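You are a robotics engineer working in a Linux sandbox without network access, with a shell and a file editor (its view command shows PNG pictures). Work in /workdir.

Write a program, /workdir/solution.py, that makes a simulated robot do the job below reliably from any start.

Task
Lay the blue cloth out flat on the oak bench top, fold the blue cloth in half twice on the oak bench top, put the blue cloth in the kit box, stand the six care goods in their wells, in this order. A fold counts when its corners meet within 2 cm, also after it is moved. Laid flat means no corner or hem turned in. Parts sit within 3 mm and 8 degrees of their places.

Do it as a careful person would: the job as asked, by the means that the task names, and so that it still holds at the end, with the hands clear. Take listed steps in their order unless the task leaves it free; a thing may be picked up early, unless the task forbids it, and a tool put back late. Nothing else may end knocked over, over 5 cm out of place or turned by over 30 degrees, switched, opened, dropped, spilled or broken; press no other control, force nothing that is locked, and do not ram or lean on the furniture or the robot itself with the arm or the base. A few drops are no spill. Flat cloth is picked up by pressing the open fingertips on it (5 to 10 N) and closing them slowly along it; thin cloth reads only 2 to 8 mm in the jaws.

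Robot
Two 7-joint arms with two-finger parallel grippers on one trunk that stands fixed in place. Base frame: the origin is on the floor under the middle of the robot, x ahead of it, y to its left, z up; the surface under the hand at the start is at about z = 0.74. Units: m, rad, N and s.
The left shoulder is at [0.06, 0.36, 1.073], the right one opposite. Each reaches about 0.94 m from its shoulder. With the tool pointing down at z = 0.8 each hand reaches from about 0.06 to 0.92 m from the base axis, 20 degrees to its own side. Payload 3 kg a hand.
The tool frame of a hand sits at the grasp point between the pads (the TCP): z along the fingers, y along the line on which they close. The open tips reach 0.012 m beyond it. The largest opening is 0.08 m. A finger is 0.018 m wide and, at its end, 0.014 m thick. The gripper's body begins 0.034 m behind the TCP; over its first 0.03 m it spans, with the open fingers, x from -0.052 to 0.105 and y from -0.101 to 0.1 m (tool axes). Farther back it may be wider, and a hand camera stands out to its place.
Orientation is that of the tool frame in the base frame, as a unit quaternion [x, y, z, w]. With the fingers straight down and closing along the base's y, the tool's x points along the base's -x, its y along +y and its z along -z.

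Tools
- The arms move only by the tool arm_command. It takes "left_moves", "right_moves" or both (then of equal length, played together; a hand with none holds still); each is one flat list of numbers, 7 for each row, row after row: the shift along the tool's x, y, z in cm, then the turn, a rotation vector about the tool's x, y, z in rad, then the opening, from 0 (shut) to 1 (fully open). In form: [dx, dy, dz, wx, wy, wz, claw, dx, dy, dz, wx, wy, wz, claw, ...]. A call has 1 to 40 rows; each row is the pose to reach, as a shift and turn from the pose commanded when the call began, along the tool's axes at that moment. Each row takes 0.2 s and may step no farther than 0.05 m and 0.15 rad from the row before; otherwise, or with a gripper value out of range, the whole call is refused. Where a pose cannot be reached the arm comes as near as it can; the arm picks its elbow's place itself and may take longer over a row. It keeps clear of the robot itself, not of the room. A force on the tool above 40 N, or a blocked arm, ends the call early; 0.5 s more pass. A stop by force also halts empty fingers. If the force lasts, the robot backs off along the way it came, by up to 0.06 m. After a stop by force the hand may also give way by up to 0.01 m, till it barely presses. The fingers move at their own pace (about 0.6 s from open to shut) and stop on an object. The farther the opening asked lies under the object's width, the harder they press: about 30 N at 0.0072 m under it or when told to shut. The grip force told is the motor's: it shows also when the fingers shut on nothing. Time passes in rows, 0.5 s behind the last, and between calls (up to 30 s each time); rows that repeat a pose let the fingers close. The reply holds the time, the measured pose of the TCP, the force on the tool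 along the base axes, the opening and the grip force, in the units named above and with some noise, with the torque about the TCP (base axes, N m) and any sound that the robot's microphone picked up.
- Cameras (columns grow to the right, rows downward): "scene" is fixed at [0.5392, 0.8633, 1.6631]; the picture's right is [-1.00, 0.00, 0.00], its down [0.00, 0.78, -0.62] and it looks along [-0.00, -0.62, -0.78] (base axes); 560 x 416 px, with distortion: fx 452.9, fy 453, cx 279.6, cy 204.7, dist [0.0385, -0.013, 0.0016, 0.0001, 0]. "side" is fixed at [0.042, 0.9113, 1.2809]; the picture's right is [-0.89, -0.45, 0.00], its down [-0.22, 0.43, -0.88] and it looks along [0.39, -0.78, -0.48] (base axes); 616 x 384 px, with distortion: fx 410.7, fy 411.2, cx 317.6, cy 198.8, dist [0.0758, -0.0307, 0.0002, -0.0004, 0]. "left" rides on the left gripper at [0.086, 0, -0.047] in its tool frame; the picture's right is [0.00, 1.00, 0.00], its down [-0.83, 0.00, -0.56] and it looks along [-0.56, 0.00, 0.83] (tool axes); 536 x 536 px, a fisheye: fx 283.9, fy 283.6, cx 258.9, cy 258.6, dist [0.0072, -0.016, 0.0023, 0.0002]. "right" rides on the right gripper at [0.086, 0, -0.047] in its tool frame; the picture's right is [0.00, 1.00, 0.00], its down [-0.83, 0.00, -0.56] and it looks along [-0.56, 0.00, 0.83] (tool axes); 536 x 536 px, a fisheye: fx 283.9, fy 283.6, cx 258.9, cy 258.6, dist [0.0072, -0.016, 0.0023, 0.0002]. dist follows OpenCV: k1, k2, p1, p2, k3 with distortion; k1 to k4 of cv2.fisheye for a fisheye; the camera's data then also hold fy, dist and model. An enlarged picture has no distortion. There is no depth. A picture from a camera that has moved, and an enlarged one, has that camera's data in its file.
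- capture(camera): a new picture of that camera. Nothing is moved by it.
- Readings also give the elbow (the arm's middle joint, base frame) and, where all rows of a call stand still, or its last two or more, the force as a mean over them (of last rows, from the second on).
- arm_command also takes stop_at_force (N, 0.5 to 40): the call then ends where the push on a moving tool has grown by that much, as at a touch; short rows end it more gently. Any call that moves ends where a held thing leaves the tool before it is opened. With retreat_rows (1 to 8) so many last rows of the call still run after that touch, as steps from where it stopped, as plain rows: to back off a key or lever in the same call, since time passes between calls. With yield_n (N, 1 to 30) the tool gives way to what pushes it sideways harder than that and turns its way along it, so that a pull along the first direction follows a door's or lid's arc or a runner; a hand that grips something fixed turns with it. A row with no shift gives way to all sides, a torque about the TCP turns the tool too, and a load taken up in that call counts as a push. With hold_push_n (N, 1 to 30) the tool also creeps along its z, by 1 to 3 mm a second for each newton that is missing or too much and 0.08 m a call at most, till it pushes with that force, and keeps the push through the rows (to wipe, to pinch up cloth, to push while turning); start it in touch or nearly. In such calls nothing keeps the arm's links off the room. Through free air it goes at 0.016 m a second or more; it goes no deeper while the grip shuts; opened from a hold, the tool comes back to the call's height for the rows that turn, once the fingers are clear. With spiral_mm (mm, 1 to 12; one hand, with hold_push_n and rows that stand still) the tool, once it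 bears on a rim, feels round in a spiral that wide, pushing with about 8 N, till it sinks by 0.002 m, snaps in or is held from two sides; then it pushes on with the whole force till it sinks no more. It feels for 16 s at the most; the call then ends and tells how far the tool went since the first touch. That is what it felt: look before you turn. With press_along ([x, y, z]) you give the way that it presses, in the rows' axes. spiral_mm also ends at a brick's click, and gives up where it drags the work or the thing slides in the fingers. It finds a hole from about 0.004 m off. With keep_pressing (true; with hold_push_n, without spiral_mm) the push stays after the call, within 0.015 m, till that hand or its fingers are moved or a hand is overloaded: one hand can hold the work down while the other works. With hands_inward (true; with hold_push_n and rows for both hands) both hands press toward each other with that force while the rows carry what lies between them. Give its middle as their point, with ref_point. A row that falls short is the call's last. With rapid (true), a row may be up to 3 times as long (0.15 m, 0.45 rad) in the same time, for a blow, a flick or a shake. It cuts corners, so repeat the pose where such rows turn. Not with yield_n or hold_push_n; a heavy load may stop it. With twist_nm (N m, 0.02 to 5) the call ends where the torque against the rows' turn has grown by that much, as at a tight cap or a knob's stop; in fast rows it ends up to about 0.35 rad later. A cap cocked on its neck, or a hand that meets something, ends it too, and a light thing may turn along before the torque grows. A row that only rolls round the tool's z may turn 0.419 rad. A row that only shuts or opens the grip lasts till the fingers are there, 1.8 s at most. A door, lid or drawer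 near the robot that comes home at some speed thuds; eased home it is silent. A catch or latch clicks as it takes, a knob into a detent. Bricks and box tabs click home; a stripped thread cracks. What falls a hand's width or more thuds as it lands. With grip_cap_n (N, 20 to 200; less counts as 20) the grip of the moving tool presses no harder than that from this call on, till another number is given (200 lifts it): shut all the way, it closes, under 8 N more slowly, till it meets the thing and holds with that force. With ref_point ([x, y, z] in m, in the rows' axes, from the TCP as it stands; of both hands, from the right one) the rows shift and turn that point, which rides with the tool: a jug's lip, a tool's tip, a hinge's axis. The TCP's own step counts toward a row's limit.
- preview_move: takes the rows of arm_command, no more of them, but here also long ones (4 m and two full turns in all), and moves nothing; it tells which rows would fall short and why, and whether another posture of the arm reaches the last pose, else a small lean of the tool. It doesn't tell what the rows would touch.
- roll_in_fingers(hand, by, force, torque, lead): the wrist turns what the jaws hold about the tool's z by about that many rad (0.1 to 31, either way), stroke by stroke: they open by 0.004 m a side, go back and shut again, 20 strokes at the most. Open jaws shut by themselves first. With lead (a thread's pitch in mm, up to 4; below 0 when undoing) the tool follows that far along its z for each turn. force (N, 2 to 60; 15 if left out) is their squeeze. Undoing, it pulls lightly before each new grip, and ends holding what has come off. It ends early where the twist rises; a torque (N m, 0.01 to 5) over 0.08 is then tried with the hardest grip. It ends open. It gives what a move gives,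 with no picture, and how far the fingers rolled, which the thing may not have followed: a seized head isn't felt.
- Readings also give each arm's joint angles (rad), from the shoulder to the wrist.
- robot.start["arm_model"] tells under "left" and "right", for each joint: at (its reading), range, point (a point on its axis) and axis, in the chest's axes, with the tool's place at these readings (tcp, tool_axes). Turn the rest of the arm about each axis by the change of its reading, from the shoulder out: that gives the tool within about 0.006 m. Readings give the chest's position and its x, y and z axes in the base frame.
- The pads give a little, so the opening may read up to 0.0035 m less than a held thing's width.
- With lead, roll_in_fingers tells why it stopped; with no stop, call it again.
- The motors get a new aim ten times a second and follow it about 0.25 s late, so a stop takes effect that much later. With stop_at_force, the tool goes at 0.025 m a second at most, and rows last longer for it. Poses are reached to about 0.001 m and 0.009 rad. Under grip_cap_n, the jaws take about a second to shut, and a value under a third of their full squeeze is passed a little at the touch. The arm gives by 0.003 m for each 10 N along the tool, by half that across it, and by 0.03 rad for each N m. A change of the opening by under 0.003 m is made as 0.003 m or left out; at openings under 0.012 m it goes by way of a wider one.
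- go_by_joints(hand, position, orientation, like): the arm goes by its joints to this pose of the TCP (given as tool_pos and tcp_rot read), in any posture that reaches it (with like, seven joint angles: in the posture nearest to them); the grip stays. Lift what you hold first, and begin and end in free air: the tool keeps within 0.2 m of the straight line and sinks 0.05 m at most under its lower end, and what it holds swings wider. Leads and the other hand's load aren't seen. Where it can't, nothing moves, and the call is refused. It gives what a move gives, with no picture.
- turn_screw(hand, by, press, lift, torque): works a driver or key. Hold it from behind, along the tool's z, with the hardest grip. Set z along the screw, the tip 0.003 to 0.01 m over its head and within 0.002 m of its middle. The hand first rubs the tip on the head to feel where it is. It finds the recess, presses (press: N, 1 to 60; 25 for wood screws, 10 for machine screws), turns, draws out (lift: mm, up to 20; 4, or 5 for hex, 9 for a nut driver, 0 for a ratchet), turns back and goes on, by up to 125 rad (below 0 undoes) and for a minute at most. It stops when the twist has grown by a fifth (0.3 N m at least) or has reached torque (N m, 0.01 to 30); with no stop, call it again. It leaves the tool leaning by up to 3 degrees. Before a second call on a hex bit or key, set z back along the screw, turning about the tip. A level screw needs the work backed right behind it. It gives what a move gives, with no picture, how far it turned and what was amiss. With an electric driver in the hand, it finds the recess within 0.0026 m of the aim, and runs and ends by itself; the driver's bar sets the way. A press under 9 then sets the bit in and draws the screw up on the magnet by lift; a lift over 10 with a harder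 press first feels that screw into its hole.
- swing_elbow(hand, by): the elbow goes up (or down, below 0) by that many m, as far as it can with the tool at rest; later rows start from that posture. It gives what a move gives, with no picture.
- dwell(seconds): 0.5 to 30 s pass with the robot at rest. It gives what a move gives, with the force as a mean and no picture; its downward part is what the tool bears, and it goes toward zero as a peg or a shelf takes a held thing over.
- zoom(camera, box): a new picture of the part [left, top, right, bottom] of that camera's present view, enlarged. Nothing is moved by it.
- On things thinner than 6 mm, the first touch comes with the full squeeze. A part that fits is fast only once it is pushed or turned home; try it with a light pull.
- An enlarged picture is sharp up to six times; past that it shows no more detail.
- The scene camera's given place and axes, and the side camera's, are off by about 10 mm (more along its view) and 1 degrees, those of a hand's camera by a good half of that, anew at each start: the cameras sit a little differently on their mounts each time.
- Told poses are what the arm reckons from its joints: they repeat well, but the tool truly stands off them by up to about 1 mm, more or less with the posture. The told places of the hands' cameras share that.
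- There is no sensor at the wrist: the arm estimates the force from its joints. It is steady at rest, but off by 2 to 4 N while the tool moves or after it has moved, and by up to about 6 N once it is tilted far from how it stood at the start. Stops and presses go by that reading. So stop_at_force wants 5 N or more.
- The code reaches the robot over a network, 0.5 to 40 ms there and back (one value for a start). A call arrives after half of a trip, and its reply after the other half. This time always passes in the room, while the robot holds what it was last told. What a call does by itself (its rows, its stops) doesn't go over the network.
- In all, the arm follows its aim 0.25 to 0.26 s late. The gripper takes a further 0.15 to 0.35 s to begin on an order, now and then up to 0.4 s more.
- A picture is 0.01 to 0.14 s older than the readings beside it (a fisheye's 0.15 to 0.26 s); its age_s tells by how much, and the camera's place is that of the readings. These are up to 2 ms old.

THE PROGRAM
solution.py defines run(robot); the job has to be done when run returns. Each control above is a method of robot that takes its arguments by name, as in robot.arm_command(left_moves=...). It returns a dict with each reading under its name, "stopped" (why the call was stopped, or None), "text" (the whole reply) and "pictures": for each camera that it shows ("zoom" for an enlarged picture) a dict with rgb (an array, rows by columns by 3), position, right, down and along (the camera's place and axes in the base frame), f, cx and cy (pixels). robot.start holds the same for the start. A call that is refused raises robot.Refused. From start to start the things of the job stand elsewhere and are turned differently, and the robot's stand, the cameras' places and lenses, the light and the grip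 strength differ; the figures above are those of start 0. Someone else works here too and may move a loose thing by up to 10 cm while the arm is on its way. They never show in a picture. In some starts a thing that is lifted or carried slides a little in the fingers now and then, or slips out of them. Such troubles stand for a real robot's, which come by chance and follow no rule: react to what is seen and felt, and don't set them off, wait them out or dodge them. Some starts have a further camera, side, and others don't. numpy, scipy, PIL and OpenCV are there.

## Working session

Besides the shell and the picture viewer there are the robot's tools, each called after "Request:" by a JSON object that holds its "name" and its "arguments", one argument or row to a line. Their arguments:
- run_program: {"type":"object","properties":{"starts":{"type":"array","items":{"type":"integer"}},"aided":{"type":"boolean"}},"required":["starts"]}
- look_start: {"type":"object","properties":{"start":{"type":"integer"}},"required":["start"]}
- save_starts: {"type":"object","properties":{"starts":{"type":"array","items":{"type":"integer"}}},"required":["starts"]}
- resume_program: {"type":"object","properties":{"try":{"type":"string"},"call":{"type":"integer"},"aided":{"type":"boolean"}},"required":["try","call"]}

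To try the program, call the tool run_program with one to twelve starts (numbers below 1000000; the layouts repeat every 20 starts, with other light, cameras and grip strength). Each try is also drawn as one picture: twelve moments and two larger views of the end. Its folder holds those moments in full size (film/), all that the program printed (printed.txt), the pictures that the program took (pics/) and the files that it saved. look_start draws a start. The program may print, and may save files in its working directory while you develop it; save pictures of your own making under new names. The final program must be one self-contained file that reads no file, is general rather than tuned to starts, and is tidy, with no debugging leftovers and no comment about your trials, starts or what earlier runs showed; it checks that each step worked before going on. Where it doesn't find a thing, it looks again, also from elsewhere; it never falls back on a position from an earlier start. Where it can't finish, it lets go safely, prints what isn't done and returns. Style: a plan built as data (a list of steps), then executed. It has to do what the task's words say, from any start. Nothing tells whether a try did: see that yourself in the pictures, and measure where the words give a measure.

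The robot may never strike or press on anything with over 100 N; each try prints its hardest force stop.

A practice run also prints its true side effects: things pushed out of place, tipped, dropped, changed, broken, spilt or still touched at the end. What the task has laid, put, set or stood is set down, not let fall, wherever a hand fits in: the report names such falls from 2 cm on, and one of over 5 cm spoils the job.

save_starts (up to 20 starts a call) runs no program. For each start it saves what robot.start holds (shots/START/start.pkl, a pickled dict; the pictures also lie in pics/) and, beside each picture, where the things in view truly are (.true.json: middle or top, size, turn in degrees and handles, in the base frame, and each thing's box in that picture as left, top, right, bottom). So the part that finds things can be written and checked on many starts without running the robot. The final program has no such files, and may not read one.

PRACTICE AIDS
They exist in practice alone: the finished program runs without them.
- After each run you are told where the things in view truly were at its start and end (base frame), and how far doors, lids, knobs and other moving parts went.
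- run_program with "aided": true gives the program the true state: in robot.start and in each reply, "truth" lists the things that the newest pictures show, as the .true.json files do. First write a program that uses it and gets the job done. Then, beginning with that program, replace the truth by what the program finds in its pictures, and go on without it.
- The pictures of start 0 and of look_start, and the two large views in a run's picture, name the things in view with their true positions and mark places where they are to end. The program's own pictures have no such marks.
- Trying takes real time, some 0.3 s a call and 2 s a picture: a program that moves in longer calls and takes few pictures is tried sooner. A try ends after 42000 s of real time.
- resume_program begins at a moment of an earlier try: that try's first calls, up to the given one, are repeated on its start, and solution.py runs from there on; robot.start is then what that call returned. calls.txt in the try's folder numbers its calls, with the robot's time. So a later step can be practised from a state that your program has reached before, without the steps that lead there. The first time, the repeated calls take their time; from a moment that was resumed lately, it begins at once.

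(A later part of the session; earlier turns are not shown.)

```bash
cd /workdir && cat src/f_goods.py
```

```text
# ---------------------------------------------------------------- handling the goods

HOVER_Z = 0.88
GENTLY = 0.025                  # m a row, with a good in the fingers
PITCHES = (0, -0.1, -0.2, -0.32, -0.45, -0.56, 0.15, 0.3, 0.45, 0.56)
YAWS = np.arange(-2.5, 2.51, 0.2)       # from the middle of the wrist's range

# span: of the good between the fingers; height: of the TCP over the floor; across: from the yaw to a lying good's axis
Hold = namedtuple("Hold", "good span height pitch across", defaults=(None,))


def standing_holds(good):
    """On the body, yet high enough for the fingertips to clear the box."""
    return [Hold(good, good.width, max(0.035, good.height - 0.030) + 0.007 * abs(pitch), pitch) for pitch in PITCHES]


def lying_holds(good):
    """By the sides, or by the ends."""
    return [Hold(good, good.height if quarter % 2 else good.width, max(good.width / 2, 0.0145) + 0.004 * abs(pitch),
                 pitch, quarter * np.pi / 2)
            for quarter, pitch in product(range(4), (0, -0.2, 0.2, -0.4, 0.35, -0.55, 0.45, -0.7))]


def raising_holds(good):
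    """A slanting hold on a lying good, and the same hold once the good stands: the hand leans as far as it can."""
    height = min(good.width / 2 + 0.009, 0.025)
    lying = np.arctan2(0.034, 0.052) + np.arcsin((height - 0.0015) / np.hypot(0.034, 0.052))
    upright = np.pi / 2 - lying - 0.05
    from_foot = max(0.105 * np.sin(upright) - 0.034 * np.cos(upright) + 0.003, 0.035)
    return Hold(good, good.width, height, -lying, 0.0), Hold(good, good.width, from_foot, upright)


def pose_for(hold, xy, floor, yaw):
    yaw = wrap(yaw, middle_yaw("right", xy))
    return pitched(xy, floor + hold.height, yaw, hold.pitch, min(hold.span + 0.016, FULL_GAP))


def comes_down_to(pose):
    return in_reach("right", pose) and in_reach("right", pose._replace(z=CLEAR_Z))


class Goods:
    """Picks the care goods up with the right hand and sets them down again."""

    def __init__(self, arms, room):
        self.arms, self.room = arms, room
        self.hold = None            # how the last good was gripped
        self.missed = []            # the poses in which a grip has failed since then

    def misses_like(self, pose):
        return sum(norm(np.subtract(pose, other)[:6] * [12, 12, 0, 0.5, 1, 1]) < 0.17 for other in self.missed)

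    def best_pose(self, options, xy, floor, axis=UP):
        """Of these holds and yaws for a good at xy, the roomiest and plainest: its pose, the hold and the room."""
        middle, posts = middle_yaw("right", xy), self.room.posts(but=options[0][0].good)
        posts = posts[(norm(posts[:, :2] - xy) < 0.16) & (np.abs(posts[:, 3] - floor) > 0.001)]
        rated = []
        for hold, yaw in options:
            pose = pose_for(hold, xy, floor, yaw)
            if comes_down_to(pose):
                free = clearance(pose, posts, self.arms.walls)
                cost = (0.012 * abs(hold.pitch) + 0.001 * abs(pose.yaw - middle + 0.6) + 0.2 * hold.span
                        + 0.004 * self.misses_like(pose) + 0.015 * np.abs(turned(axis[:2], -yaw)).min())
                rated.append((min(free, 0.012) - cost - (free < 0.001), pose, hold, free))
        if not rated:
            raise Trouble(f"no pose reaches the {options[0][0].good.name}")
        return max(rated, key=lambda option: option[0])[1:]

    def any_yaw(self, holds, xy, floor):
        return self.best_pose(list(product(holds, middle_yaw("right", xy) + YAWS)), xy, floor)

    def sight_pose(self, pose):
        """A hovering pose, as the given one is turned, with the camera as nearly over it as can be."""
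        hover = pose._replace(z=HOVER_Z)
        ahead = 0.13 * np.tan(max(pitch_of(pose) - 0.1, 0.0))
        offset = rotation_of(hover).apply(CAMERA_ON_TOOL)[:2] + ahead * unit(pose.yaw)
        for share in (1.0, 0.7, 0.4):
            moved = shifted(hover, -share * offset)
            if in_reach("right", moved) and clearance(moved, self.room.bystanders, self.arms.walls) > 0.015:
                return moved
        return hover

    def find(self, good):
        """Looks at the good from close by, aslant and from above, and tells how it stands or lies."""
        arms, room = self.arms, self.room
        for _ in range(3):
            room.overview(good)
            pose, *_ = self.any_yaw(standing_holds(good), room.goods[good], max(room.floors_at(room.goods[good])))
            arms.reach(pose._replace(z=CLEAR_Z), rest=1)
            aslant = arms.look("right")
            unseen = room.look_for_goods([aslant], [good])
            xy = room.goods[good]
            if not unseen and norm(xy - xy_of(pose)) < 0.03:
                arms.go({"right": [self.sight_pose(shifted(pose, xy - xy_of(pose)))]}, rest=1)
                placement = locate([aslant, arms.look("right")], good, xy, room.floors_at(xy), room.by_box(xy))
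                if placement.fit > 0.3:
                    room.goods[good] = middle_of_good(good, placement)[:2]
                    return placement
            self.missed.append(pose)
        raise Trouble(f"the {good.name} was not where it had been seen")

    def hover_over(self, good, placement, pose):
        """Brings the open fingers just over the good; returns the pose, moved to where the good is seen from there."""
        arms = self.arms
        ends = placement.foot[2] + np.array([0, good.height]) * placement.axis[2]
        over = pose._replace(z=ends.max() + good.width / 2 * norm(placement.axis[:2]) + TIP + 0.014)
        if abs(pose.yaw - arms.pose("right").yaw) > 0.6:
            arms.reach(over, rest=1)
        else:
            arms.go({"right": arms.route("right", over)[1:]}, rest=1)
        seen = fit_level([Silhouette(arms.look("right"), good, middle_of_good(good, placement))], placement)
        along, across = turned((seen.foot - placement.foot)[:2], -pose.yaw)
        sure = 1.0 if stands(placement) else 0.5
        if seen.fit < 0.6 * sure * placement.fit or np.hypot(along * sure, across) > 0.01:
            raise Trouble(f"the {good.name} was not where it had been seen")
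        return shifted(pose, turned((0.7 * along * sure ** 2, 0.7 * across), pose.yaw))

    def grip(self, placement, pose, hold):
        arms = self.arms
        self.missed.append(pose)
        pose = self.hover_over(hold.good, placement, pose)
        if stands(placement):
            arms.go({"right": [pose]}, step=0.012, rest=1)
        elif self.lower(pose, arms.pose("right").z) > max(0.006, 0.4 * hold.good.width):
            raise Trouble(f"the fingers do not fit round the {hold.good.name}")
        else:
            arms.move({"right": [pose._replace(z=max(pose.z, arms.pose("right").z + 0.002))]})
        arms.set_gap(["right"], 0.0)
        self.hold = hold
        self.check_hold()
        self.missed = []
        arms.go({"right": [arms.pose("right")._replace(z=CLEAR_Z)]}, step=GENTLY)
        self.check_hold()

    def pick(self, good, placement):
        """Picks the good up as it stands or lies; one that leans, by its sides and nearer its upper end."""
        middle, slope = middle_of_good(good, placement), placement.axis[2]
        if stands(placement):
            pose, hold, free = self.any_yaw(standing_holds(good), middle[:2], placement.foot[2])
        else:
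            point = middle + 0.3 * good.height * slope * placement.axis
            holds = [hold for hold in lying_holds(good) if abs(slope) < 0.2 or hold.span == good.width]
            options = [(hold, heading(placement.axis) - hold.across + askew) for hold in holds
                       for askew in ((0, -0.2, 0.2, -0.4, 0.4) if hold.span == good.width else (0,))]
            pose, hold, free = self.best_pose(options, point[:2], self.room.floor_under(good, point), placement.axis)
        if free < (0.001 if stands(placement) else -0.004):
            raise Trouble(f"there is no room round the {good.name}")
        self.grip(placement, pose, hold)

    def is_holding(self):
        arms = self.arms
        return self.hold and arms.asked_gap["right"] == 0 and -0.007 < arms.gap("right") - self.hold.span < 0.004

    def check_hold(self):
        if not self.is_holding():
            raise Trouble(f"the {self.hold.good.name} is not in the fingers")

    def lower(self, pose, from_z):
        """Lowers the hand towards the pose until something touches; returns how high above the pose that was."""
        arms = self.arms
        arms.go({"right": [pose._replace(z=from_z)]}, step=GENTLY, rest=1)
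        arms.go({"right": [pose._replace(z=from_z)]})
        arms.move({"right": [pose._replace(z=pose.z - 0.001)]}, step=0.0025, rest=1, stop_at_force=6)
        return arms.pose("right").z - pose.z

    def release(self):
        arms, hold = self.arms, self.hold
        pose = arms.pose("right")._replace(gap=min(hold.span + 0.016, FULL_GAP))
        if self.room.clearance(pose, but=hold.good) < 0.003:
            pose = pose._replace(gap=hold.span + 0.009)
        arms.set_gap(["right"], pose.gap)
        arms.go({"right": [pose._replace(z=pose.z + 0.04)]}, step=0.015)
        arms.go({"right": [pose._replace(z=CLEAR_Z)]})
        self.room.goods[hold.good] = xy_of(pose)

    def set_down(self, pose):
        """Carries the held good there, lowers it onto the bench and lets go."""
        pose = pose._replace(z=pose.z - 0.002, gap=0.0)
        self.arms.reach(pose._replace(z=CLEAR_Z), step=GENTLY)
        self.check_hold()
        if self.lower(pose, pose.z + 0.04) > 0.008:
            self.lower(pose, self.arms.pose("right").z + 0.002)
        self.check_hold()
        self.release()

    def set_aside(self):
        """Sets the held good down beside the box, out of the cloth's way."""
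        room = self.room
        spots = np.array(list(product(np.arange(room.edges[0] + 0.05, room.edges[1] - 0.12, 0.01),
                                      np.arange(room.edges[2] + 0.13, room.bay[1] + 0.02, 0.01))))
        xy = self.freest(spots[(norm(spots - room.bay) > 0.15) & (np.abs(norm(spots - SHOULDER["right"][:2]) - 0.55) < 0.19)])
        self.set_down(self.any_yaw([self.hold], xy, BENCH_Z)[0])

    def freest(self, spots):
        """Of these spots, one with room round it."""
        room = self.room
        if not len(spots):
            raise Trouble("there is no free spot in reach")
        posts = room.posts(but=self.hold.good)
        free = (norm(spots[:, None] - posts[:, :2]) - posts[:, 2] + 0.04 * (posts[:, 3] <= BOX_TOP_Z)).min(1)
        return spots[np.argmax(np.minimum(free, 0.10) + 0.3 * np.minimum(spots[:, 0] - room.edges[0], 0.10)
                               + 0.1 * np.minimum(norm(spots - room.bay), 0.22)
                               - 0.02 * norm(spots - room.wells[self.hold.good]))]

    def set_in_the_open(self, yaws):
        """Sets the held good down left of the box, far out, where the hand can lean most; yaws are from the way out."""
        room, shoulder = self.room, SHOULDER["right"][:2]
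        for radius in (0.76, 0.72, 0.68, 0.62, 0.55):
            spots = [xy for xy in shoulder + radius * unit(np.arange(0.3, 0.95, 0.05)).T
                     if room.edges[0] + 0.1 < xy[0] < room.edges[1] - 0.15 and xy[1] > room.bay[1]
                     and room.beyond_box(xy) > 0.12]
            if spots:
                xy = self.freest(np.array(spots))
                options = [(self.hold, yaw) for yaw in heading(xy - shoulder) + np.array(yaws)
                           if comes_down_to(pose_for(self.hold, xy, BENCH_Z, yaw))]
                if options:
                    return self.set_down(self.best_pose(options[:2], xy, BENCH_Z)[0])
        raise Trouble("there is no free spot in reach")

    def raise_up(self, good, placement):
        """Stands a fallen good up; if it does not lie right for that, only lays it down so that it does."""
        lying, upright = raising_holds(good)
        xy = (placement.foot + upright.height * placement.axis)[:2]
        pose = pose_for(lying, xy, BENCH_Z, heading(placement.axis))
        outward = unit(heading(xy - SHOULDER["right"][:2]))
        if (not self.room.by_box(xy) and placement.axis[:2] @ outward < -0.5 and comes_down_to(pose)
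                and self.room.clearance(pose, but=good) > 0.001 and self.misses_like(pose) < 2):
            self.grip(placement, pose, lying)
            self.hold = upright
            self.set_in_the_open((0, -0.4, 0.4))
        else:
            self.pick(good, placement)
            self.set_in_the_open([np.pi + turn - self.hold.across for turn in (-0.5, -0.65, -0.15)])

    def aim_at_well(self, good):
        """Looks at the well and at the good in the fingers; returns the pose that seats the good."""
        arms, room = self.arms, self.room
        for attempt in range(4):
            pose = self.any_yaw([self.hold], room.wells[good], WELL_FLOOR_Z)[0]._replace(gap=0.0)
            arms.reach(self.sight_pose(pose)._replace(z=CLEAR_Z + 0.08 * (attempt % 2)), step=GENTLY, rest=1)
            self.check_hold()
            view, foot = arms.look("right"), arms.pose("right")[:3] - self.hold.height * UP
            moved, held = room.follow_box(view), fit_slide(view, good, foot)
            if held.fit < 0.55:
                raise Trouble(f"the {good.name} has shifted in the fingers")
            if moved is not None and moved < 0.01 and attempt % 2 == 0:
                return shifted(pose, room.wells[good] - xy_of(pose), max(foot[2] - held.foot[2] - 0.003, 0.0))
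        raise Trouble(f"the well of the {good.name} is not to be seen")

    def seat(self, good):
        """Stands the held good in its well, feeling for it if the foot meets the rim."""
        arms = self.arms
        pose = self.aim_at_well(good)
        if self.room.clearance(pose._replace(gap=good.width + 0.009), but=good) < 0.0005:
            raise Trouble(f"there is no room round the well of the {good.name}")
        arms.go({"right": [pose._replace(z=CLEAR_Z)]}, step=GENTLY)
        bottom = pose.z - 0.001
        self.lower(pose._replace(z=bottom), bottom + INSERT_Z - WELL_FLOOR_Z + 0.026)
        for attempt in range(5):
            self.check_hold()
            here = arms.pose("right")
            if here.z - bottom < 0.009:
                self.release()
                self.room.seated.add(good)
                return
            if here.z - bottom < 0.024 and attempt % 2 == 0:
                down = rotation_of(here).inv().apply(-UP)
                arms.move({"right": [here]}, rest=1, hold_push_n=10, spiral_mm=4, press_along=[float(v) for v in down])
            else:
                self.lower(here._replace(z=bottom), here.z + 0.002)
        raise Trouble(f"the {good.name} did not go into its well")

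    def clear_away(self, good):
        """Sets the good aside if it is in the cloth's way."""
        room = self.room
        if good not in room.goods or self.hold and self.hold.good == good:
            room.overview(good)
        if room.in_cloths_way(room.goods[good]):
            self.pick(good, self.find(good))
            self.set_aside()

    def stand_in_well(self, good):
        room = self.room
        for _ in range(5):
            if good in room.seated:
                return
            placement = self.find(good)
            if not stands(placement):
                self.raise_up(good, placement)
            elif norm(room.goods[good] - room.wells[good]) < 0.007 and placement.foot[2] < INSERT_Z - 0.008:
                room.seated.add(good)
            else:
                self.pick(good, placement)
                return self.seat(good)
        raise Trouble(f"the {good.name} does not stay upright")

    def check_all(self):
        """Looks into the box once more, from two sides: no well may be empty and no good elsewhere."""
        room = self.room
        middle = room.wells_middle()
        views = [room.look_down(middle + [shift, 0], 0.0, 0.28) for shift in (0.03, -0.11)]
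        empty = [find_wells(view, middle - 0.12, middle + 0.12)[:, :2] for view in views]
        for good, well in room.wells.items():
            xy = find_good(views, good, room.edges)
            if all((norm(wells - well) < 0.006).any() for wells in empty) or xy is not None and norm(xy - well) > 0.04:
                room.seated.discard(good)
        if len(room.seated) < len(GOODS):
            raise Trouble("not every good stands in its well")

    def let_go(self):
        """Rises, and sets what the fingers hold down on the bench: beside the box, else wherever the hand is."""
        arms = self.arms
        if arms.asked_gap["right"] == 0 and arms.pose("right").z < 0.81 and self.missed:
            arms.set_gap(["right"], self.missed[-1].gap)
        arms.move({"right": [arms.pose("right")._replace(z=max(arms.pose("right").z, CLEAR_Z))]}, step=GENTLY)
        for put_down in (self.set_aside, self.set_down_here):
            if self.hold and arms.asked_gap["right"] == 0 and arms.gap("right") > 0.005:
                with suppress(Trouble):
                    put_down()

    def set_down_here(self):
        self.lower(self.arms.pose("right")._replace(z=BENCH_Z + self.hold.height), CLEAR_Z)
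        self.release()
```

```bash
cd /workdir && wc -l src/*.py && cat src/g_cloth.py
```

```text
  395 src/a_core.py
   63 src/b_bench.py
  220 src/c_find.py
  127 src/d_shape.py
  191 src/e_room.py
  324 src/f_goods.py
  484 src/g_cloth.py
   59 src/h_plan.py
 1863 total


# ---------------------------------------------------------------- handling the cloth

# heights of the fingertips over the bench: short of the cloth, just clear of one layer, bearing on it
HOVER, SKIM, PRESS = 0.006, 0.0032, 0.001
PINCH_GAP = 0.044
SWINGS = (0, -0.4, 0.4, -0.8, 0.8)
STILL = np.zeros(2)


class Cloth:
    """Looks at the cloth, pinches it and lets it go."""

    def __init__(self, arms, room):
        self.arms, self.room = arms, room
        self.shape = None
        self.shunned = []           # hands and places at which a pinch has just failed

    def outline_in(self, view, grain=0.001):
        room = self.room
        low, high = room.edges[[0, 2]] + 0.003, room.edges[[1, 3]] - 0.003
        plan = view.plan(low, high, BENCH_Z + 0.002, grain)
        blue = ((warmth(plan) < -0.02) & (plan[..., 1] > plan[..., 0])).astype(np.uint8)
        box = room.bay + turned([(-0.11, -0.11), (-0.11, 0.11), (0.22, 0.11), (0.22, -0.11)], room.box_heading())
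        in_box = cv2.fillConvexPoly(np.zeros_like(blue), np.int32((box - low)[:, ::-1] / grain), 1)
        blue &= (in_box == 0) | (plan[..., 1] > 1.28 * plan[..., 0] + 3)
        found = outlines(cv2.morphologyEx(blue, cv2.MORPH_OPEN, np.ones((3, 3))), low, grain)
        outline, area = max(found, key=lambda f: f[1], default=(None, 0.0))
        return Shape(outline) if area > 0.004 else None

    def aside(self, hand):
        """Where a hand waits while the other one works on the cloth."""
        return Pose(0.58, self.room.work[1] + 0.44 * SIDE[hand], 0.96, -SIDE[hand] * np.pi / 2)

    def see(self, around=None):
        """Finds the cloth's outline from above; looks from elsewhere if it is not under the camera."""
        work = self.room.work
        if around is None:
            around = work if self.shape else work + [0, 0.15]
        for shift in ((0, 0), (0, 0.25), (0, -0.25), (0.15, 0.1), (-0.1, 0.1)):
            above = {h: view_pose(h, around - [0, 0.02 * SIDE[h]], -SIDE[h] * np.pi / 2, 0.38, 0.45) for h in HANDS}
            hand, other = sorted(HANDS, key=lambda h: norm(camera_place(above[h])[:2] - around) + 0.015 * SIDE[h])
            self.shape = self.outline_in(self.arms.look_from(hand, {other: self.aside(other), hand: above[hand]}))
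            if self.shape and norm(self.shape.middle - around) < 0.13:
                return self.shape
            around = self.shape.middle if self.shape else work + shift
        raise Trouble("the cloth is not to be seen")

    def curls(self):
        """The corners of the flat cloth, each with how far it sticks out when seen at a slant from across the cloth."""
        flat, found = self.shape, []
        self.arms.travel({h: camera_at(flat.centre + [0, 0.36 * SIDE[h]], -SIDE[h] * np.pi / 2, 0.2, 0.45) for h in HANDS},
                         within=0.06, rest=1)
        for hand in HANDS:
            slanted = self.outline_in(self.arms.look(hand))
            if not slanted or slanted.share < 0.8:
                raise Trouble("the cloth is not to be seen from the side")
            far = sorted(flat.frame, key=lambda corner: corner[1] * SIDE[hand])[:2]
            found += [(-slanted.tip_at(corner).short, corner) for corner in far]
        return found

    def pinch_poses(self, hand, xy, ridge, gap, swings=(0,)):
        """Poses that pinch up a ridge of about this heading at xy, the plainest first, with their cost."""
        middle, options = middle_yaw(hand, xy), []
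        cramped = 4 * max(0.42 - norm(xy - SHOULDER[hand][:2]), 0.0)
        shunned = any(h == hand and norm(xy - place) < 0.01 for h, place in self.shunned)
        for flip, swing, pitch in product((0, np.pi), swings, (0, -0.15, 0.15, -0.3, 0.3, 0.45)):
            pose = over_bench(pitched(xy, 0, wrap(ridge + flip + swing, middle), pitch, gap), HOVER)
            if in_reach(hand, pose) and self.room.clearance(pose) > 0.004 and not shunned:
                options.append((cramped + 0.5 * abs(swing) + abs(pitch) + 0.03 * abs(pose.yaw - middle), pose))
        return sorted(options)

    def pinch_one(self, hand, *spot):
        options = self.pinch_poses(hand, *spot)
        if not options:
            raise Trouble(f"the {hand} hand cannot reach the cloth")
        return {hand: options[0][1]}

    def pinch_pair(self, spots, swings=(0,), turn=0.0):
        """The cost of poses for both hands that leave room between the arms, and the poses (None if there are none)."""
        options = [[(cost, pose, arm_balls(hand, pose)) for cost, pose in self.pinch_poses(hand, *spot, swings)
                    if abs(pose.yaw + turn - middle_yaw(hand, self.room.work + [0, 0.12 * SIDE[hand]])) < 2.3]
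                   for hand, spot in zip(HANDS, spots)]
        for left, right in sorted(product(*options), key=lambda pair: pair[0][0] + pair[1][0]):
            if room_between(left[2], right[2]) > 0.029:
                return left[0] + right[0], dict(left=left[1], right=right[1])
        return np.inf, None

    def come_down(self, poses, level=PRESS):
        """Brings the fingertips down to this level, two hands from outside; an idle hand steps aside."""
        if not poses:
            raise Trouble("the hands cannot both reach the cloth")
        arms = self.arms
        self.shunned += [(h, xy_of(p)) for h, p in poses.items()]
        ways = {h: arms.route(h, self.aside(h)) for h in HANDS}
        for hand, pose in poses.items():
            outside, above = (within_reach(hand, shifted(pose, by, 0.09)) for by in (apart(poses, hand), (0, 0)))
            ways[hand] = arms.route(hand, outside._replace(z=CLEAR_Z)) + [above, over_bench(pose, 0.018)]
        arms.go(ways)
        self.settle(poses, np.linspace(level + 0.006, level, 5))

    def settle(self, poses, levels):
        """Lowers the fingertips level by level: a press that begins in free air, or fast, would bounce."""
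        self.arms.move({h: [over_bench(p, level) for level in levels] for h, p in poses.items()})

    def rub(self, slides, gap, rows, force, lead=2, rest=2):
        """Presses on the cloth while each hand slides that far and its fingers go to this gap."""
        poses = {h: self.arms.pose(h) for h in slides}
        self.arms.move({h: [shifted(p, slides[h] * k)._replace(gap=p.gap + (gap - p.gap) * k) for k in np.linspace(0, 1, rows)]
                        for h, p in poses.items()}, lead=lead, rest=rest, hold_push_n=force)

    def pinch(self, poses, drifts=None, force=7, level=PRESS):
        """Presses the open fingertips on the cloth and shuts them slowly, drifting so that no hem is strained."""
        self.come_down(poses, level)
        self.rub(drifts or dict.fromkeys(poses, STILL), 0.0, 9, force, rest=6)
        self.lift(poses, 0.03)
        self.check_hold(poses)

    def gather(self, poses):
        """Pushes up an arch of cloth and shuts the fingers on it once they are off the bench, so that it stays upright."""
        self.come_down(poses)
        self.rub(dict.fromkeys(poses, STILL), 0.028, 7, 20, lead=6, rest=4)
        self.lift(poses, 0.016, step=0.006, rest=1)
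        self.arms.set_gap(poses, 0.0)
        self.check_hold(poses)

    def lift(self, hands, height, **options):
        self.arms.move({h: [shifted(self.arms.pose(h), (0, 0), height)] for h in hands}, **options)

    def check_hold(self, hands):
        if min(map(self.arms.gap, hands)) < 0.0007:
            raise Trouble("the cloth is not in the fingers")
        self.shunned = []

    def press_and_slide(self, slides, gap):
        """Irons the cloth under the hands while they slide and their fingers open; then takes them off it."""
        self.settle({h: self.arms.pose(h) for h in slides}, (SKIM, 0.002, PRESS))
        self.rub(slides, gap, 6, 6)
        self.ease_off(slides, 0.0035)

    def ease_off(self, hands, height):
        """Takes the push away slowly, or the cloth would snap back."""
        self.lift(hands, height, step=height / 6)
        self.rise(hands)

    def rise(self, hands):
        poses = {h: self.arms.pose(h) for h in hands}
        self.arms.go({h: [within_reach(h, shifted(p, by, dz)) for by, dz in (((0, 0), 0.07), (apart(poses, h), 0.10))]
                      for h, p in poses.items()}, step=0.025)
        self.shunned = []

    def carry(self, poses, stations, width=None):
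        """The ways of one hand, or of two as a pair, through stations (middle, height over the bench, turn so far)."""
        ways = {hand: [] for hand in poses}
        for (middle, height, turn), (hand, pose) in product(stations, poses.items()):
            offset = xy_of(pose) - middle_of(poses)
            xy = middle + turned(offset * width / 2 / norm(offset) if width else offset, turn)
            moved = Pose(*xy, BENCH_Z + height, pose.yaw + turn, *turned(pose[4:6], turn), 0.0)
            ways[hand].append(within_reach(hand, moved))
        return ways

    def let_go(self):
        """Lowers the cloth if it hangs from a hand, opens the fingers and takes the hands away."""
        arms = self.arms
        holding = [h for h in HANDS if arms.asked_gap[h] == 0 and arms.gap(h) > 0.0007]
        if holding:
            arms.move({h: [within_reach(h, arms.pose(h)._replace(z=min(arms.pose(h).z, BENCH_Z + 0.05)))] for h in holding})
            arms.set_gap(holding, 0.04)
        arms.part_hands()


def over_bench(pose, level):
    """The pose at the height that leaves its fingertips this far over the bench."""
    lean = norm(np.array(pose[4:6]))
    return pose._replace(z=BENCH_Z + level + TIP * np.cos(lean) + 0.009 * np.sin(lean))


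def middle_of(poses):
    return np.mean([xy_of(pose) for pose in poses.values()], axis=0)


def apart(poses, hand):
    """A step away from the other hand, if there is one: the longer, the closer they are."""
    offset = xy_of(poses[hand]) - middle_of(poses)
    return (len(poses) - 1) * np.clip(0.15 - norm(offset), 0.02, 0.09) * unit(heading(offset))


# ---------------------------------------------------------------- spreading the cloth

GIVE_UP = 3000                  # s on the robot's clock, after which the cloth is not laid out anew
CURL = 0.009                    # a corner that sticks out farther in a slanted view stands up, and would turn in


class Spreader:
    """Works on the cloth until it lies flat."""

    def __init__(self, cloth):
        self.cloth, self.arms, self.room = cloth, cloth.arms, cloth.room
        self.begin()

    def begin(self):
        self.held = []              # the places at which the cloth was last let go
        self.over = False           # whether it was turned over then, which leaves the held hem turned in
        self.ironed = []            # the directions in which it was ironed since
        self.skimmed = []           # the turned-in tips that were skimmed since
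        self.largest = 0.0          # the share of its area that has shown at best
        self.stalls = 0             # how often in a row that has not grown

    def spread(self):
        self.begin()
        allowed_curl = CURL
        while self.arms.clock() < GIVE_UP:
            try:
                shape = self.cloth.see()
                if len(self.ironed) >= 2 and shape.is_flat(0.011 + 0.001 * len(self.ironed)):
                    curl, corner = max(self.cloth.curls(), key=lambda found: found[0])
                    if curl < allowed_curl or self.arms.clock() > GIVE_UP - 300:
                        return
                    allowed_curl += 0.002
                    self.rehang(shape, curled=corner)
                elif ends := self.next_stroke(shape):
                    self.stroke(ends)
                else:
                    self.rehang(shape)
            except Trouble as trouble:
                print("while spreading the cloth:", trouble)
                self.cloth.let_go()
        raise Trouble("the cloth does not lie flat")

    def next_stroke(self, shape):
        """The two opposite tips to stroke next, or None if stroking will not help."""
        def may_yield(tip):
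            return tip.short > BLUNT and all(tip.short < old.short - 0.004 or norm(tip.xy - old.xy) > 0.07
                                             for old in self.skimmed)

        def urge(ends):
            across = ends[0].xy - ends[1].xy
            times = sum(abs(across @ way) > 0.25 for way in self.ironed)
            return (times == 0) - norm(across) - 0.008 * times

        if not shape.lies_open():
            return None
        diagonals = [shape.tips()[first::2] for first in (0, 1)]
        if shape.flaps():
            return next((ends for ends in diagonals if any(map(may_yield, ends))), None)
        if shape.is_nearly_square() and norm(shape.sides[0]) > CLOTH_SIDE - 0.012 and not self.over and len(self.ironed) < 4:
            return max(diagonals, key=urge)
        return None

    def stroke(self, ends):
        """Skims two opposite tips outward. If neither is turned in, it irons them and draws their diagonal straight."""
        cloth = self.cloth
        flaps = [tip for tip in ends if tip.short > BLUNT]
        tips = dict(zip(HANDS, sorted(ends, key=lambda tip: -tip.xy[1])))
        across = tips["left"].xy - tips["right"].xy
        outward = {h: SIDE[h] * across / norm(across) for h in HANDS}
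        depth = {h: max(0.055, 2 * tip.short + 0.022) for h, tip in tips.items()}
        self.skimmed += flaps
        self.ironed += [] if flaps else [outward["left"]]
        poses = cloth.pinch_pair([(tips[h].xy - depth[h] * outward[h], heading(across), 0.0) for h in HANDS], SWINGS)[1]
        cloth.come_down(poses, SKIM)
        beyond = 0.012 if flaps else -0.014
        self.arms.move({h: [over_bench(shifted(p, (depth[h] + beyond) * outward[h]), SKIM)] for h, p in poses.items()},
                       step=0.008)
        if flaps:
            cloth.rise(poses)
        else:
            slack = np.clip(CLOTH_SIDE * np.sqrt(2) - 0.002 - norm(across), 0.002, 0.08)
            cloth.press_and_slide({h: slack / 2 * outward[h] for h in HANDS}, 0.0)

    def rehang(self, shape, curled=None):
        """Hangs the cloth by two corners and lays it down; the other way up if a hanging corner stayed turned under."""
        self.stalls = 0 if shape.share > self.largest + 0.04 else self.stalls + 1
        self.largest, self.ironed, self.skimmed = max(self.largest, shape.share), [], []
        tucks = [tip.xy for tip in shape.flaps() if self.held and norm(tip.xy - self.held).min() > 0.15]
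        over = bool(tucks) and not self.over
        if over:
            avoid, dislike = tucks, 1.5
        elif curled is not None:
            avoid, dislike = [2 * shape.centre - curled], 3.0
        else:
            avoid, dislike = self.held, 3.0 if self.over else 0.9 * (shape.share > 0.56)
        stuck = self.stalls >= (4 if shape.share < 0.7 else 9)
        poses = not stuck and self.best_pair(shape, avoid, dislike, deep=shape.share < 0.65 and self.stalls % 2)
        if poses:
            self.stretch_and_lay(shape, poses, over)
            self.held, self.over = [xy_of(self.arms.pose(hand)) for hand in HANDS], over
        else:
            self.begin()
            self.tow(shape, aloft=stuck)

    def best_pair(self, shape, avoid, dislike, deep):
        """The poses for the two vertices most worth holding, or None. One place to avoid costs `dislike`, two far more."""
        def merit_of(a, b):
            avoided = sum(any(norm(vertex.xy - xy) < 0.08 for xy in avoid) for vertex in (a, b))
            return pair_merit(shape, a, b) - dislike * avoided - 3 * (avoided == 2)

        pairs = [(merit_of(a, b), a, b) for a, b in permutations(shape.vertices, 2)
                 if norm(a.xy - b.xy) > 0.13 and abs(wrap(heading(a.xy - b.xy) - np.pi / 2)) < 1.62]
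        best = (max((pair[0] for pair in pairs), default=0) - 1.5 - (dislike + 0.5) * len(avoid), None)
        for merit, a, b in sorted(pairs, key=lambda pair: -pair[0]):
            if merit < best[0]:
                break
            spots = [spot_at(a, deep), spot_at(b, deep)]
            turn = wrap(np.pi / 2 - heading(spots[0][0] - spots[1][0]))
            cost, poses = self.cloth.pinch_pair(spots, SWINGS, turn)
            best = max(best, (merit - 0.8 * cost - 0.25 * abs(turn), poses), key=lambda option: option[0])
        return best[1]

    def tow(self, shape, aloft):
        """Drags the cloth to the work square; from the box's side, or if it is there already, it goes through the air."""
        cloth, work = self.cloth, self.room.work
        way = work - shape.middle
        hand = "right" if way[1] > 0.12 else "left"
        aloft = aloft or hand == "right" or norm(way) < 0.05
        ahead = shape.points[np.argmax((shape.points - shape.middle) @ way
                                       - 3 * np.abs(cross(shape.points - shape.middle, way)))]
        xy = shape.middle + (0.6 if aloft or shape.share > 0.4 else 0.1) * (ahead - shape.middle)
        poses = cloth.pinch_one(hand, xy, heading(way), 0.05, (0, -0.5, 0.5, -1.0, 1.0))
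        cloth.pinch(poses)
        if aloft:
            stations = [(xy, 0.30, 0), (work + [0.13, 0], 0.28, 0), (work - [0.11, 0], 0.03, 0)]
        else:
            stations = [(xy + way, 0.045, 0), (xy + way, 0.03, 0)]
        self.arms.go(cloth.carry(poses, stations), within=0.04)
        self.arms.set_gap([hand], 0.05)

    def stretch_and_lay(self, shape, poses, over):
        """Hangs the cloth from both hands, draws it taut and lays it down behind them, the other way up if `over`."""
        arms, cloth = self.arms, self.cloth
        across = xy_of(poses["left"]) - xy_of(poses["right"])
        turn = wrap(np.pi / 2 - heading(across))
        way = np.array([np.sign(cross(across, shape.middle - middle_of(poses))) * (-1 if over else 1), 0])
        give = {h: SIDE[h] * PINCH_GAP / 2 * abs(cross(unit(p.yaw), across)) / norm(across) for h, p in poses.items()}
        cloth.pinch(poses, {h: -give[h] * across / norm(across) * (norm(across) > 0.2) for h in HANDS})
        middle, end = middle_of(poses), self.room.work + way * (CLOTH_SIDE / 2 - 0.03)
        start = np.minimum(end - 0.33 * way + [0, 0.02], 0.80)
        arms.go(cloth.carry(poses, [(middle + (start - middle) * k ** 2, 0.10 + 0.21 * k ** 0.5, turn * k)
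                                    for k in np.linspace(0.1, 1, 5)], arms.span()), within=0.04)
        arms.move(cloth.carry(poses, [(start, 0.31, turn)], 0.35), step=0.005, stop_at_force=6)
        width = arms.span() - 0.005
        end[1] += max(0.0, width - 0.245) * 0.7
        slope = ((0, 0.29), (0.35, 0.235), (0.92, 0.035), (1, 0.03 if over else TIP + HOVER))
        arms.go(cloth.carry(poses, [(start + (end - start) * k, height, turn) for k, height in slope], width), step=0.035)
        if over:
            arms.set_gap(HANDS, PINCH_GAP)
            cloth.rise(HANDS)
        else:
            cloth.press_and_slide({h: 0.015 * way + [0, give[h]] for h in HANDS}, PINCH_GAP)


def spot_at(vertex, deep):
    """Where to pinch a vertex of the outline, the heading of the ridge, and the opening. A deep pinch takes one layer."""
    inset = 0.055 if deep else np.clip(0.027 / np.tan(vertex.angle / 2), 0.02, 0.035)
    return vertex.xy + inset * unit(vertex.inward), vertex.inward, PINCH_GAP


# ---------------------------------------------------------------- folding the cloth and putting it away

SLANT = 0.5                     # of the first fold, so that both arms find room side by side for the second one
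BOX_ENTRY = 0.11                # from the middle of the compartment
SCOOP_GAP = 0.034
SCOOP_DEPTH = 0.022             # of the finger that stands on the pack, from the pack's edge

# how a hanging fold is laid down: where the hands end, the way they go there and how far, and the height they start at
Lay = namedtuple("Lay", "end way sweep height")


def stations_of(lay, poses):
    turn = wrap(heading(lay.way) + np.pi / 2 - heading(xy_of(poses["left"]) - xy_of(poses["right"])), 0, np.pi)
    slope = ((lay.sweep, 0.17), (lay.sweep, lay.height), (0.13, 0.105), (0.015, 0.03), (0.0, 0.021))
    return [(lay.end - before * lay.way, height, turn) for before, height in slope]


def scoop_spot(shape, facing):
    """Where open fingers stand astride the pack's edge that faces this way, and that edge's own outward direction."""
    a, b = sorted((corner.xy for corner in shape.corners), key=lambda xy: xy @ facing)[2:]
    middle, way = (a + b) / 2, unit(wrap(heading(a - b) + np.pi / 2, heading(facing), np.pi))
    edge = shape.points[np.abs(cross(shape.points - middle, way)) < 0.01]
    return middle + way * (((edge - middle) @ way).max() - SCOOP_DEPTH + SCOOP_GAP / 2), way


class Folder:
    """Folds the flat cloth twice and draws it into the box."""

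    def __init__(self, cloth):
        self.cloth, self.arms, self.room = cloth, cloth.arms, cloth.room

    def strain(self, lay, poses):
        """How far the hands would have to lean to reach, plus a high price for too little room or bench."""
        ways = self.cloth.carry(poses, stations_of(lay, poses)[::2])
        lean = max(norm(p[4:6] - turned(poses[h][4:6], p.yaw - poses[h].yaw)) + 5 * (not in_reach(h, p))
                   for h in HANDS for p in ways[h])
        between = min(room_between(*map(arm_balls, HANDS, pair)) for pair in zip(ways["left"], ways["right"]))
        around = min(self.room.clearance(ways[h][-1]) for h in HANDS)
        on_bench = min(p.x for h in HANDS for p in ways[h]) - self.room.edges[0]
        return lean + 30 * max(0.029 - between, 0) + 100 * max(0.004 - around, 0) + 30 * max(0.025 - on_bench, 0)

    def easiest(self, options, poses):
        """Of these pairs of a price and a lay, the lay for which price and strain are least."""
        best = (np.inf, None)
        for price, lay in sorted(options, key=lambda option: option[0]):
            if price < best[0]:
                best = min(best, (price + self.strain(lay, poses), lay), key=lambda option: option[0])
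        return best[1]

    def hang_and_lay(self, lay, poses, width=None):
        """Lifts the cloth by a fold until both halves hang, and lays them down together, the fold leading."""
        arms, cloth = self.arms, self.cloth
        start, *slope = stations_of(lay, poses)
        arms.go(cloth.carry(poses, [(middle_of(poses), 0.17, 0), start], width), step=0.025, rest=2)
        cloth.check_hold(poses)
        arms.go(cloth.carry(poses, slope, width), step=0.025)

    def fold_first(self):
        """Pinches the middle line near both hems and lays the halves down towards the robot."""
        arms, cloth, room = self.arms, self.cloth, self.room
        centre, lines = cloth.shape.middle_lines()
        line = max(lines, key=lambda line: abs(line[1]))
        line = line * np.sign(line[1]) * (1 - PINCH_GAP / norm(line))
        poses = cloth.pinch_pair([(centre + SIDE[h] * line / 2, heading(line), PINCH_GAP) for h in HANDS])[1]
        cloth.pinch(poses)
        end = np.array([max(room.edges[0] + 0.085, 0.43), max(room.bay[1] + 0.25, 0.02)])
        lay = self.easiest([(3 * aside + 5 * (0.26 - sweep), Lay(end + [0, aside], -unit(SLANT), sweep, 0.15))
                            for aside, sweep in product((0, 0.02, 0.05), (0.26, 0.22))], poses)
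        self.hang_and_lay(lay, poses)
        arms.set_gap(poses, 0.03)
        arms.go({h: [within_reach(h, shifted(arms.pose(h), lay.way * 0.03, 0.02))] for h in poses}, step=0.02)
        cloth.rise(poses)
        if not cloth.see(lay.end - 0.07 * lay.way).is_oblong(CLOTH_SIDE / 2, CLOTH_SIDE, 0.012):
            raise Trouble("the halves do not lie on each other")

    def fold_second(self):
        """Gathers both plies on the oblong's middle line, and lays its halves down beside the box, the fold towards it."""
        arms, cloth, into = self.arms, self.cloth, self.room.box_heading()
        centre, lines = cloth.shape.middle_lines()
        ridge = wrap(heading(min(lines, key=norm)), SLANT, np.pi)
        poses = {h: over_bench(pitched(centre + 0.05 * SIDE[h] * unit(ridge), 0, wrap(yaw, middle_yaw(h, centre)), 0.4), HOVER)
                 for h, yaw in zip(HANDS, (ridge + np.pi, ridge))}
        entry = self.room.bay - BOX_ENTRY * unit(into)
        lay = self.easiest([(bend + 0.3 * gap + 5 * (0.26 - sweep),
                             Lay(entry - gap * unit(into + bend / 2), unit(into + bend), sweep, 0.16))
                            for bend, gap, sweep in product(np.arange(0, 1, 0.1), (0.07, 0.12, 0.18, 0.25), (0.26, 0.22))], poses)
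        cloth.gather(poses)
        self.hang_and_lay(lay, {h: arms.pose(h) for h in HANDS}, arms.span() + 0.002)
        arms.set_gap(poses, 0.02)
        cloth.rise(poses)
        if not cloth.see(lay.end - 0.06 * lay.way).is_pack(0.0085 + self.leeway()):
            raise Trouble("the quarters do not lie on each other")

    def leeway(self):
        """The checks ask for less once there is little time left to begin anew."""
        return np.interp(self.arms.clock(), (GIVE_UP - 900, GIVE_UP - 300), (0.0, 0.004))

    def stow(self):
        """Scoops up the pack's fold with the right hand and draws the pack over the rim into the box."""
        arms, cloth, room = self.arms, self.cloth, self.room
        room.look_at_box()
        into = unit(room.box_heading())
        xy, way = scoop_spot(cloth.shape, into)
        turn = wrap(heading(into) - heading(way))
        stations = [(xy + 0.015 * way, 0.055, 0)] + [
            (room.bay + into * along, height, turn)
            for along, height in ((-BOX_ENTRY, 0.067), (-0.02, 0.067), (0.045, 0.028), (0.062, 0.023))]
        options = [(min(room.goods_clearance(p) for p in cloth.carry({"right": pose}, stations)["right"]), cost, pose)
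                   for cost, pose in cloth.pinch_poses("right", xy, heading(way) + np.pi / 2, SCOOP_GAP)]
        if not options:
            raise Trouble("the right hand cannot reach the pack")
        poses = {"right": min(options, key=lambda option: option[1] - 50 * min(option[0], 0.015))[2]}
        cloth.pinch(poses, {"right": -way * SCOOP_GAP / 2}, force=6, level=PRESS + 0.004)
        arms.go(cloth.carry(poses, stations), step=0.02)
        arms.set_gap(poses, 0.024)
        cloth.rise(poses)
        room.look_at_box()
        self.check_stowed()

    def check_stowed(self, within=0.013):
        room = self.room
        shape = self.cloth.see(room.bay)
        if np.abs(turned(shape.points - room.bay, -room.box_heading())).max() > BAY_SIDE / 2:
            raise Trouble("the cloth is not inside the box")
        if not shape.is_pack(within + self.leeway()):
            raise Trouble("the cloth has not stayed folded")
```

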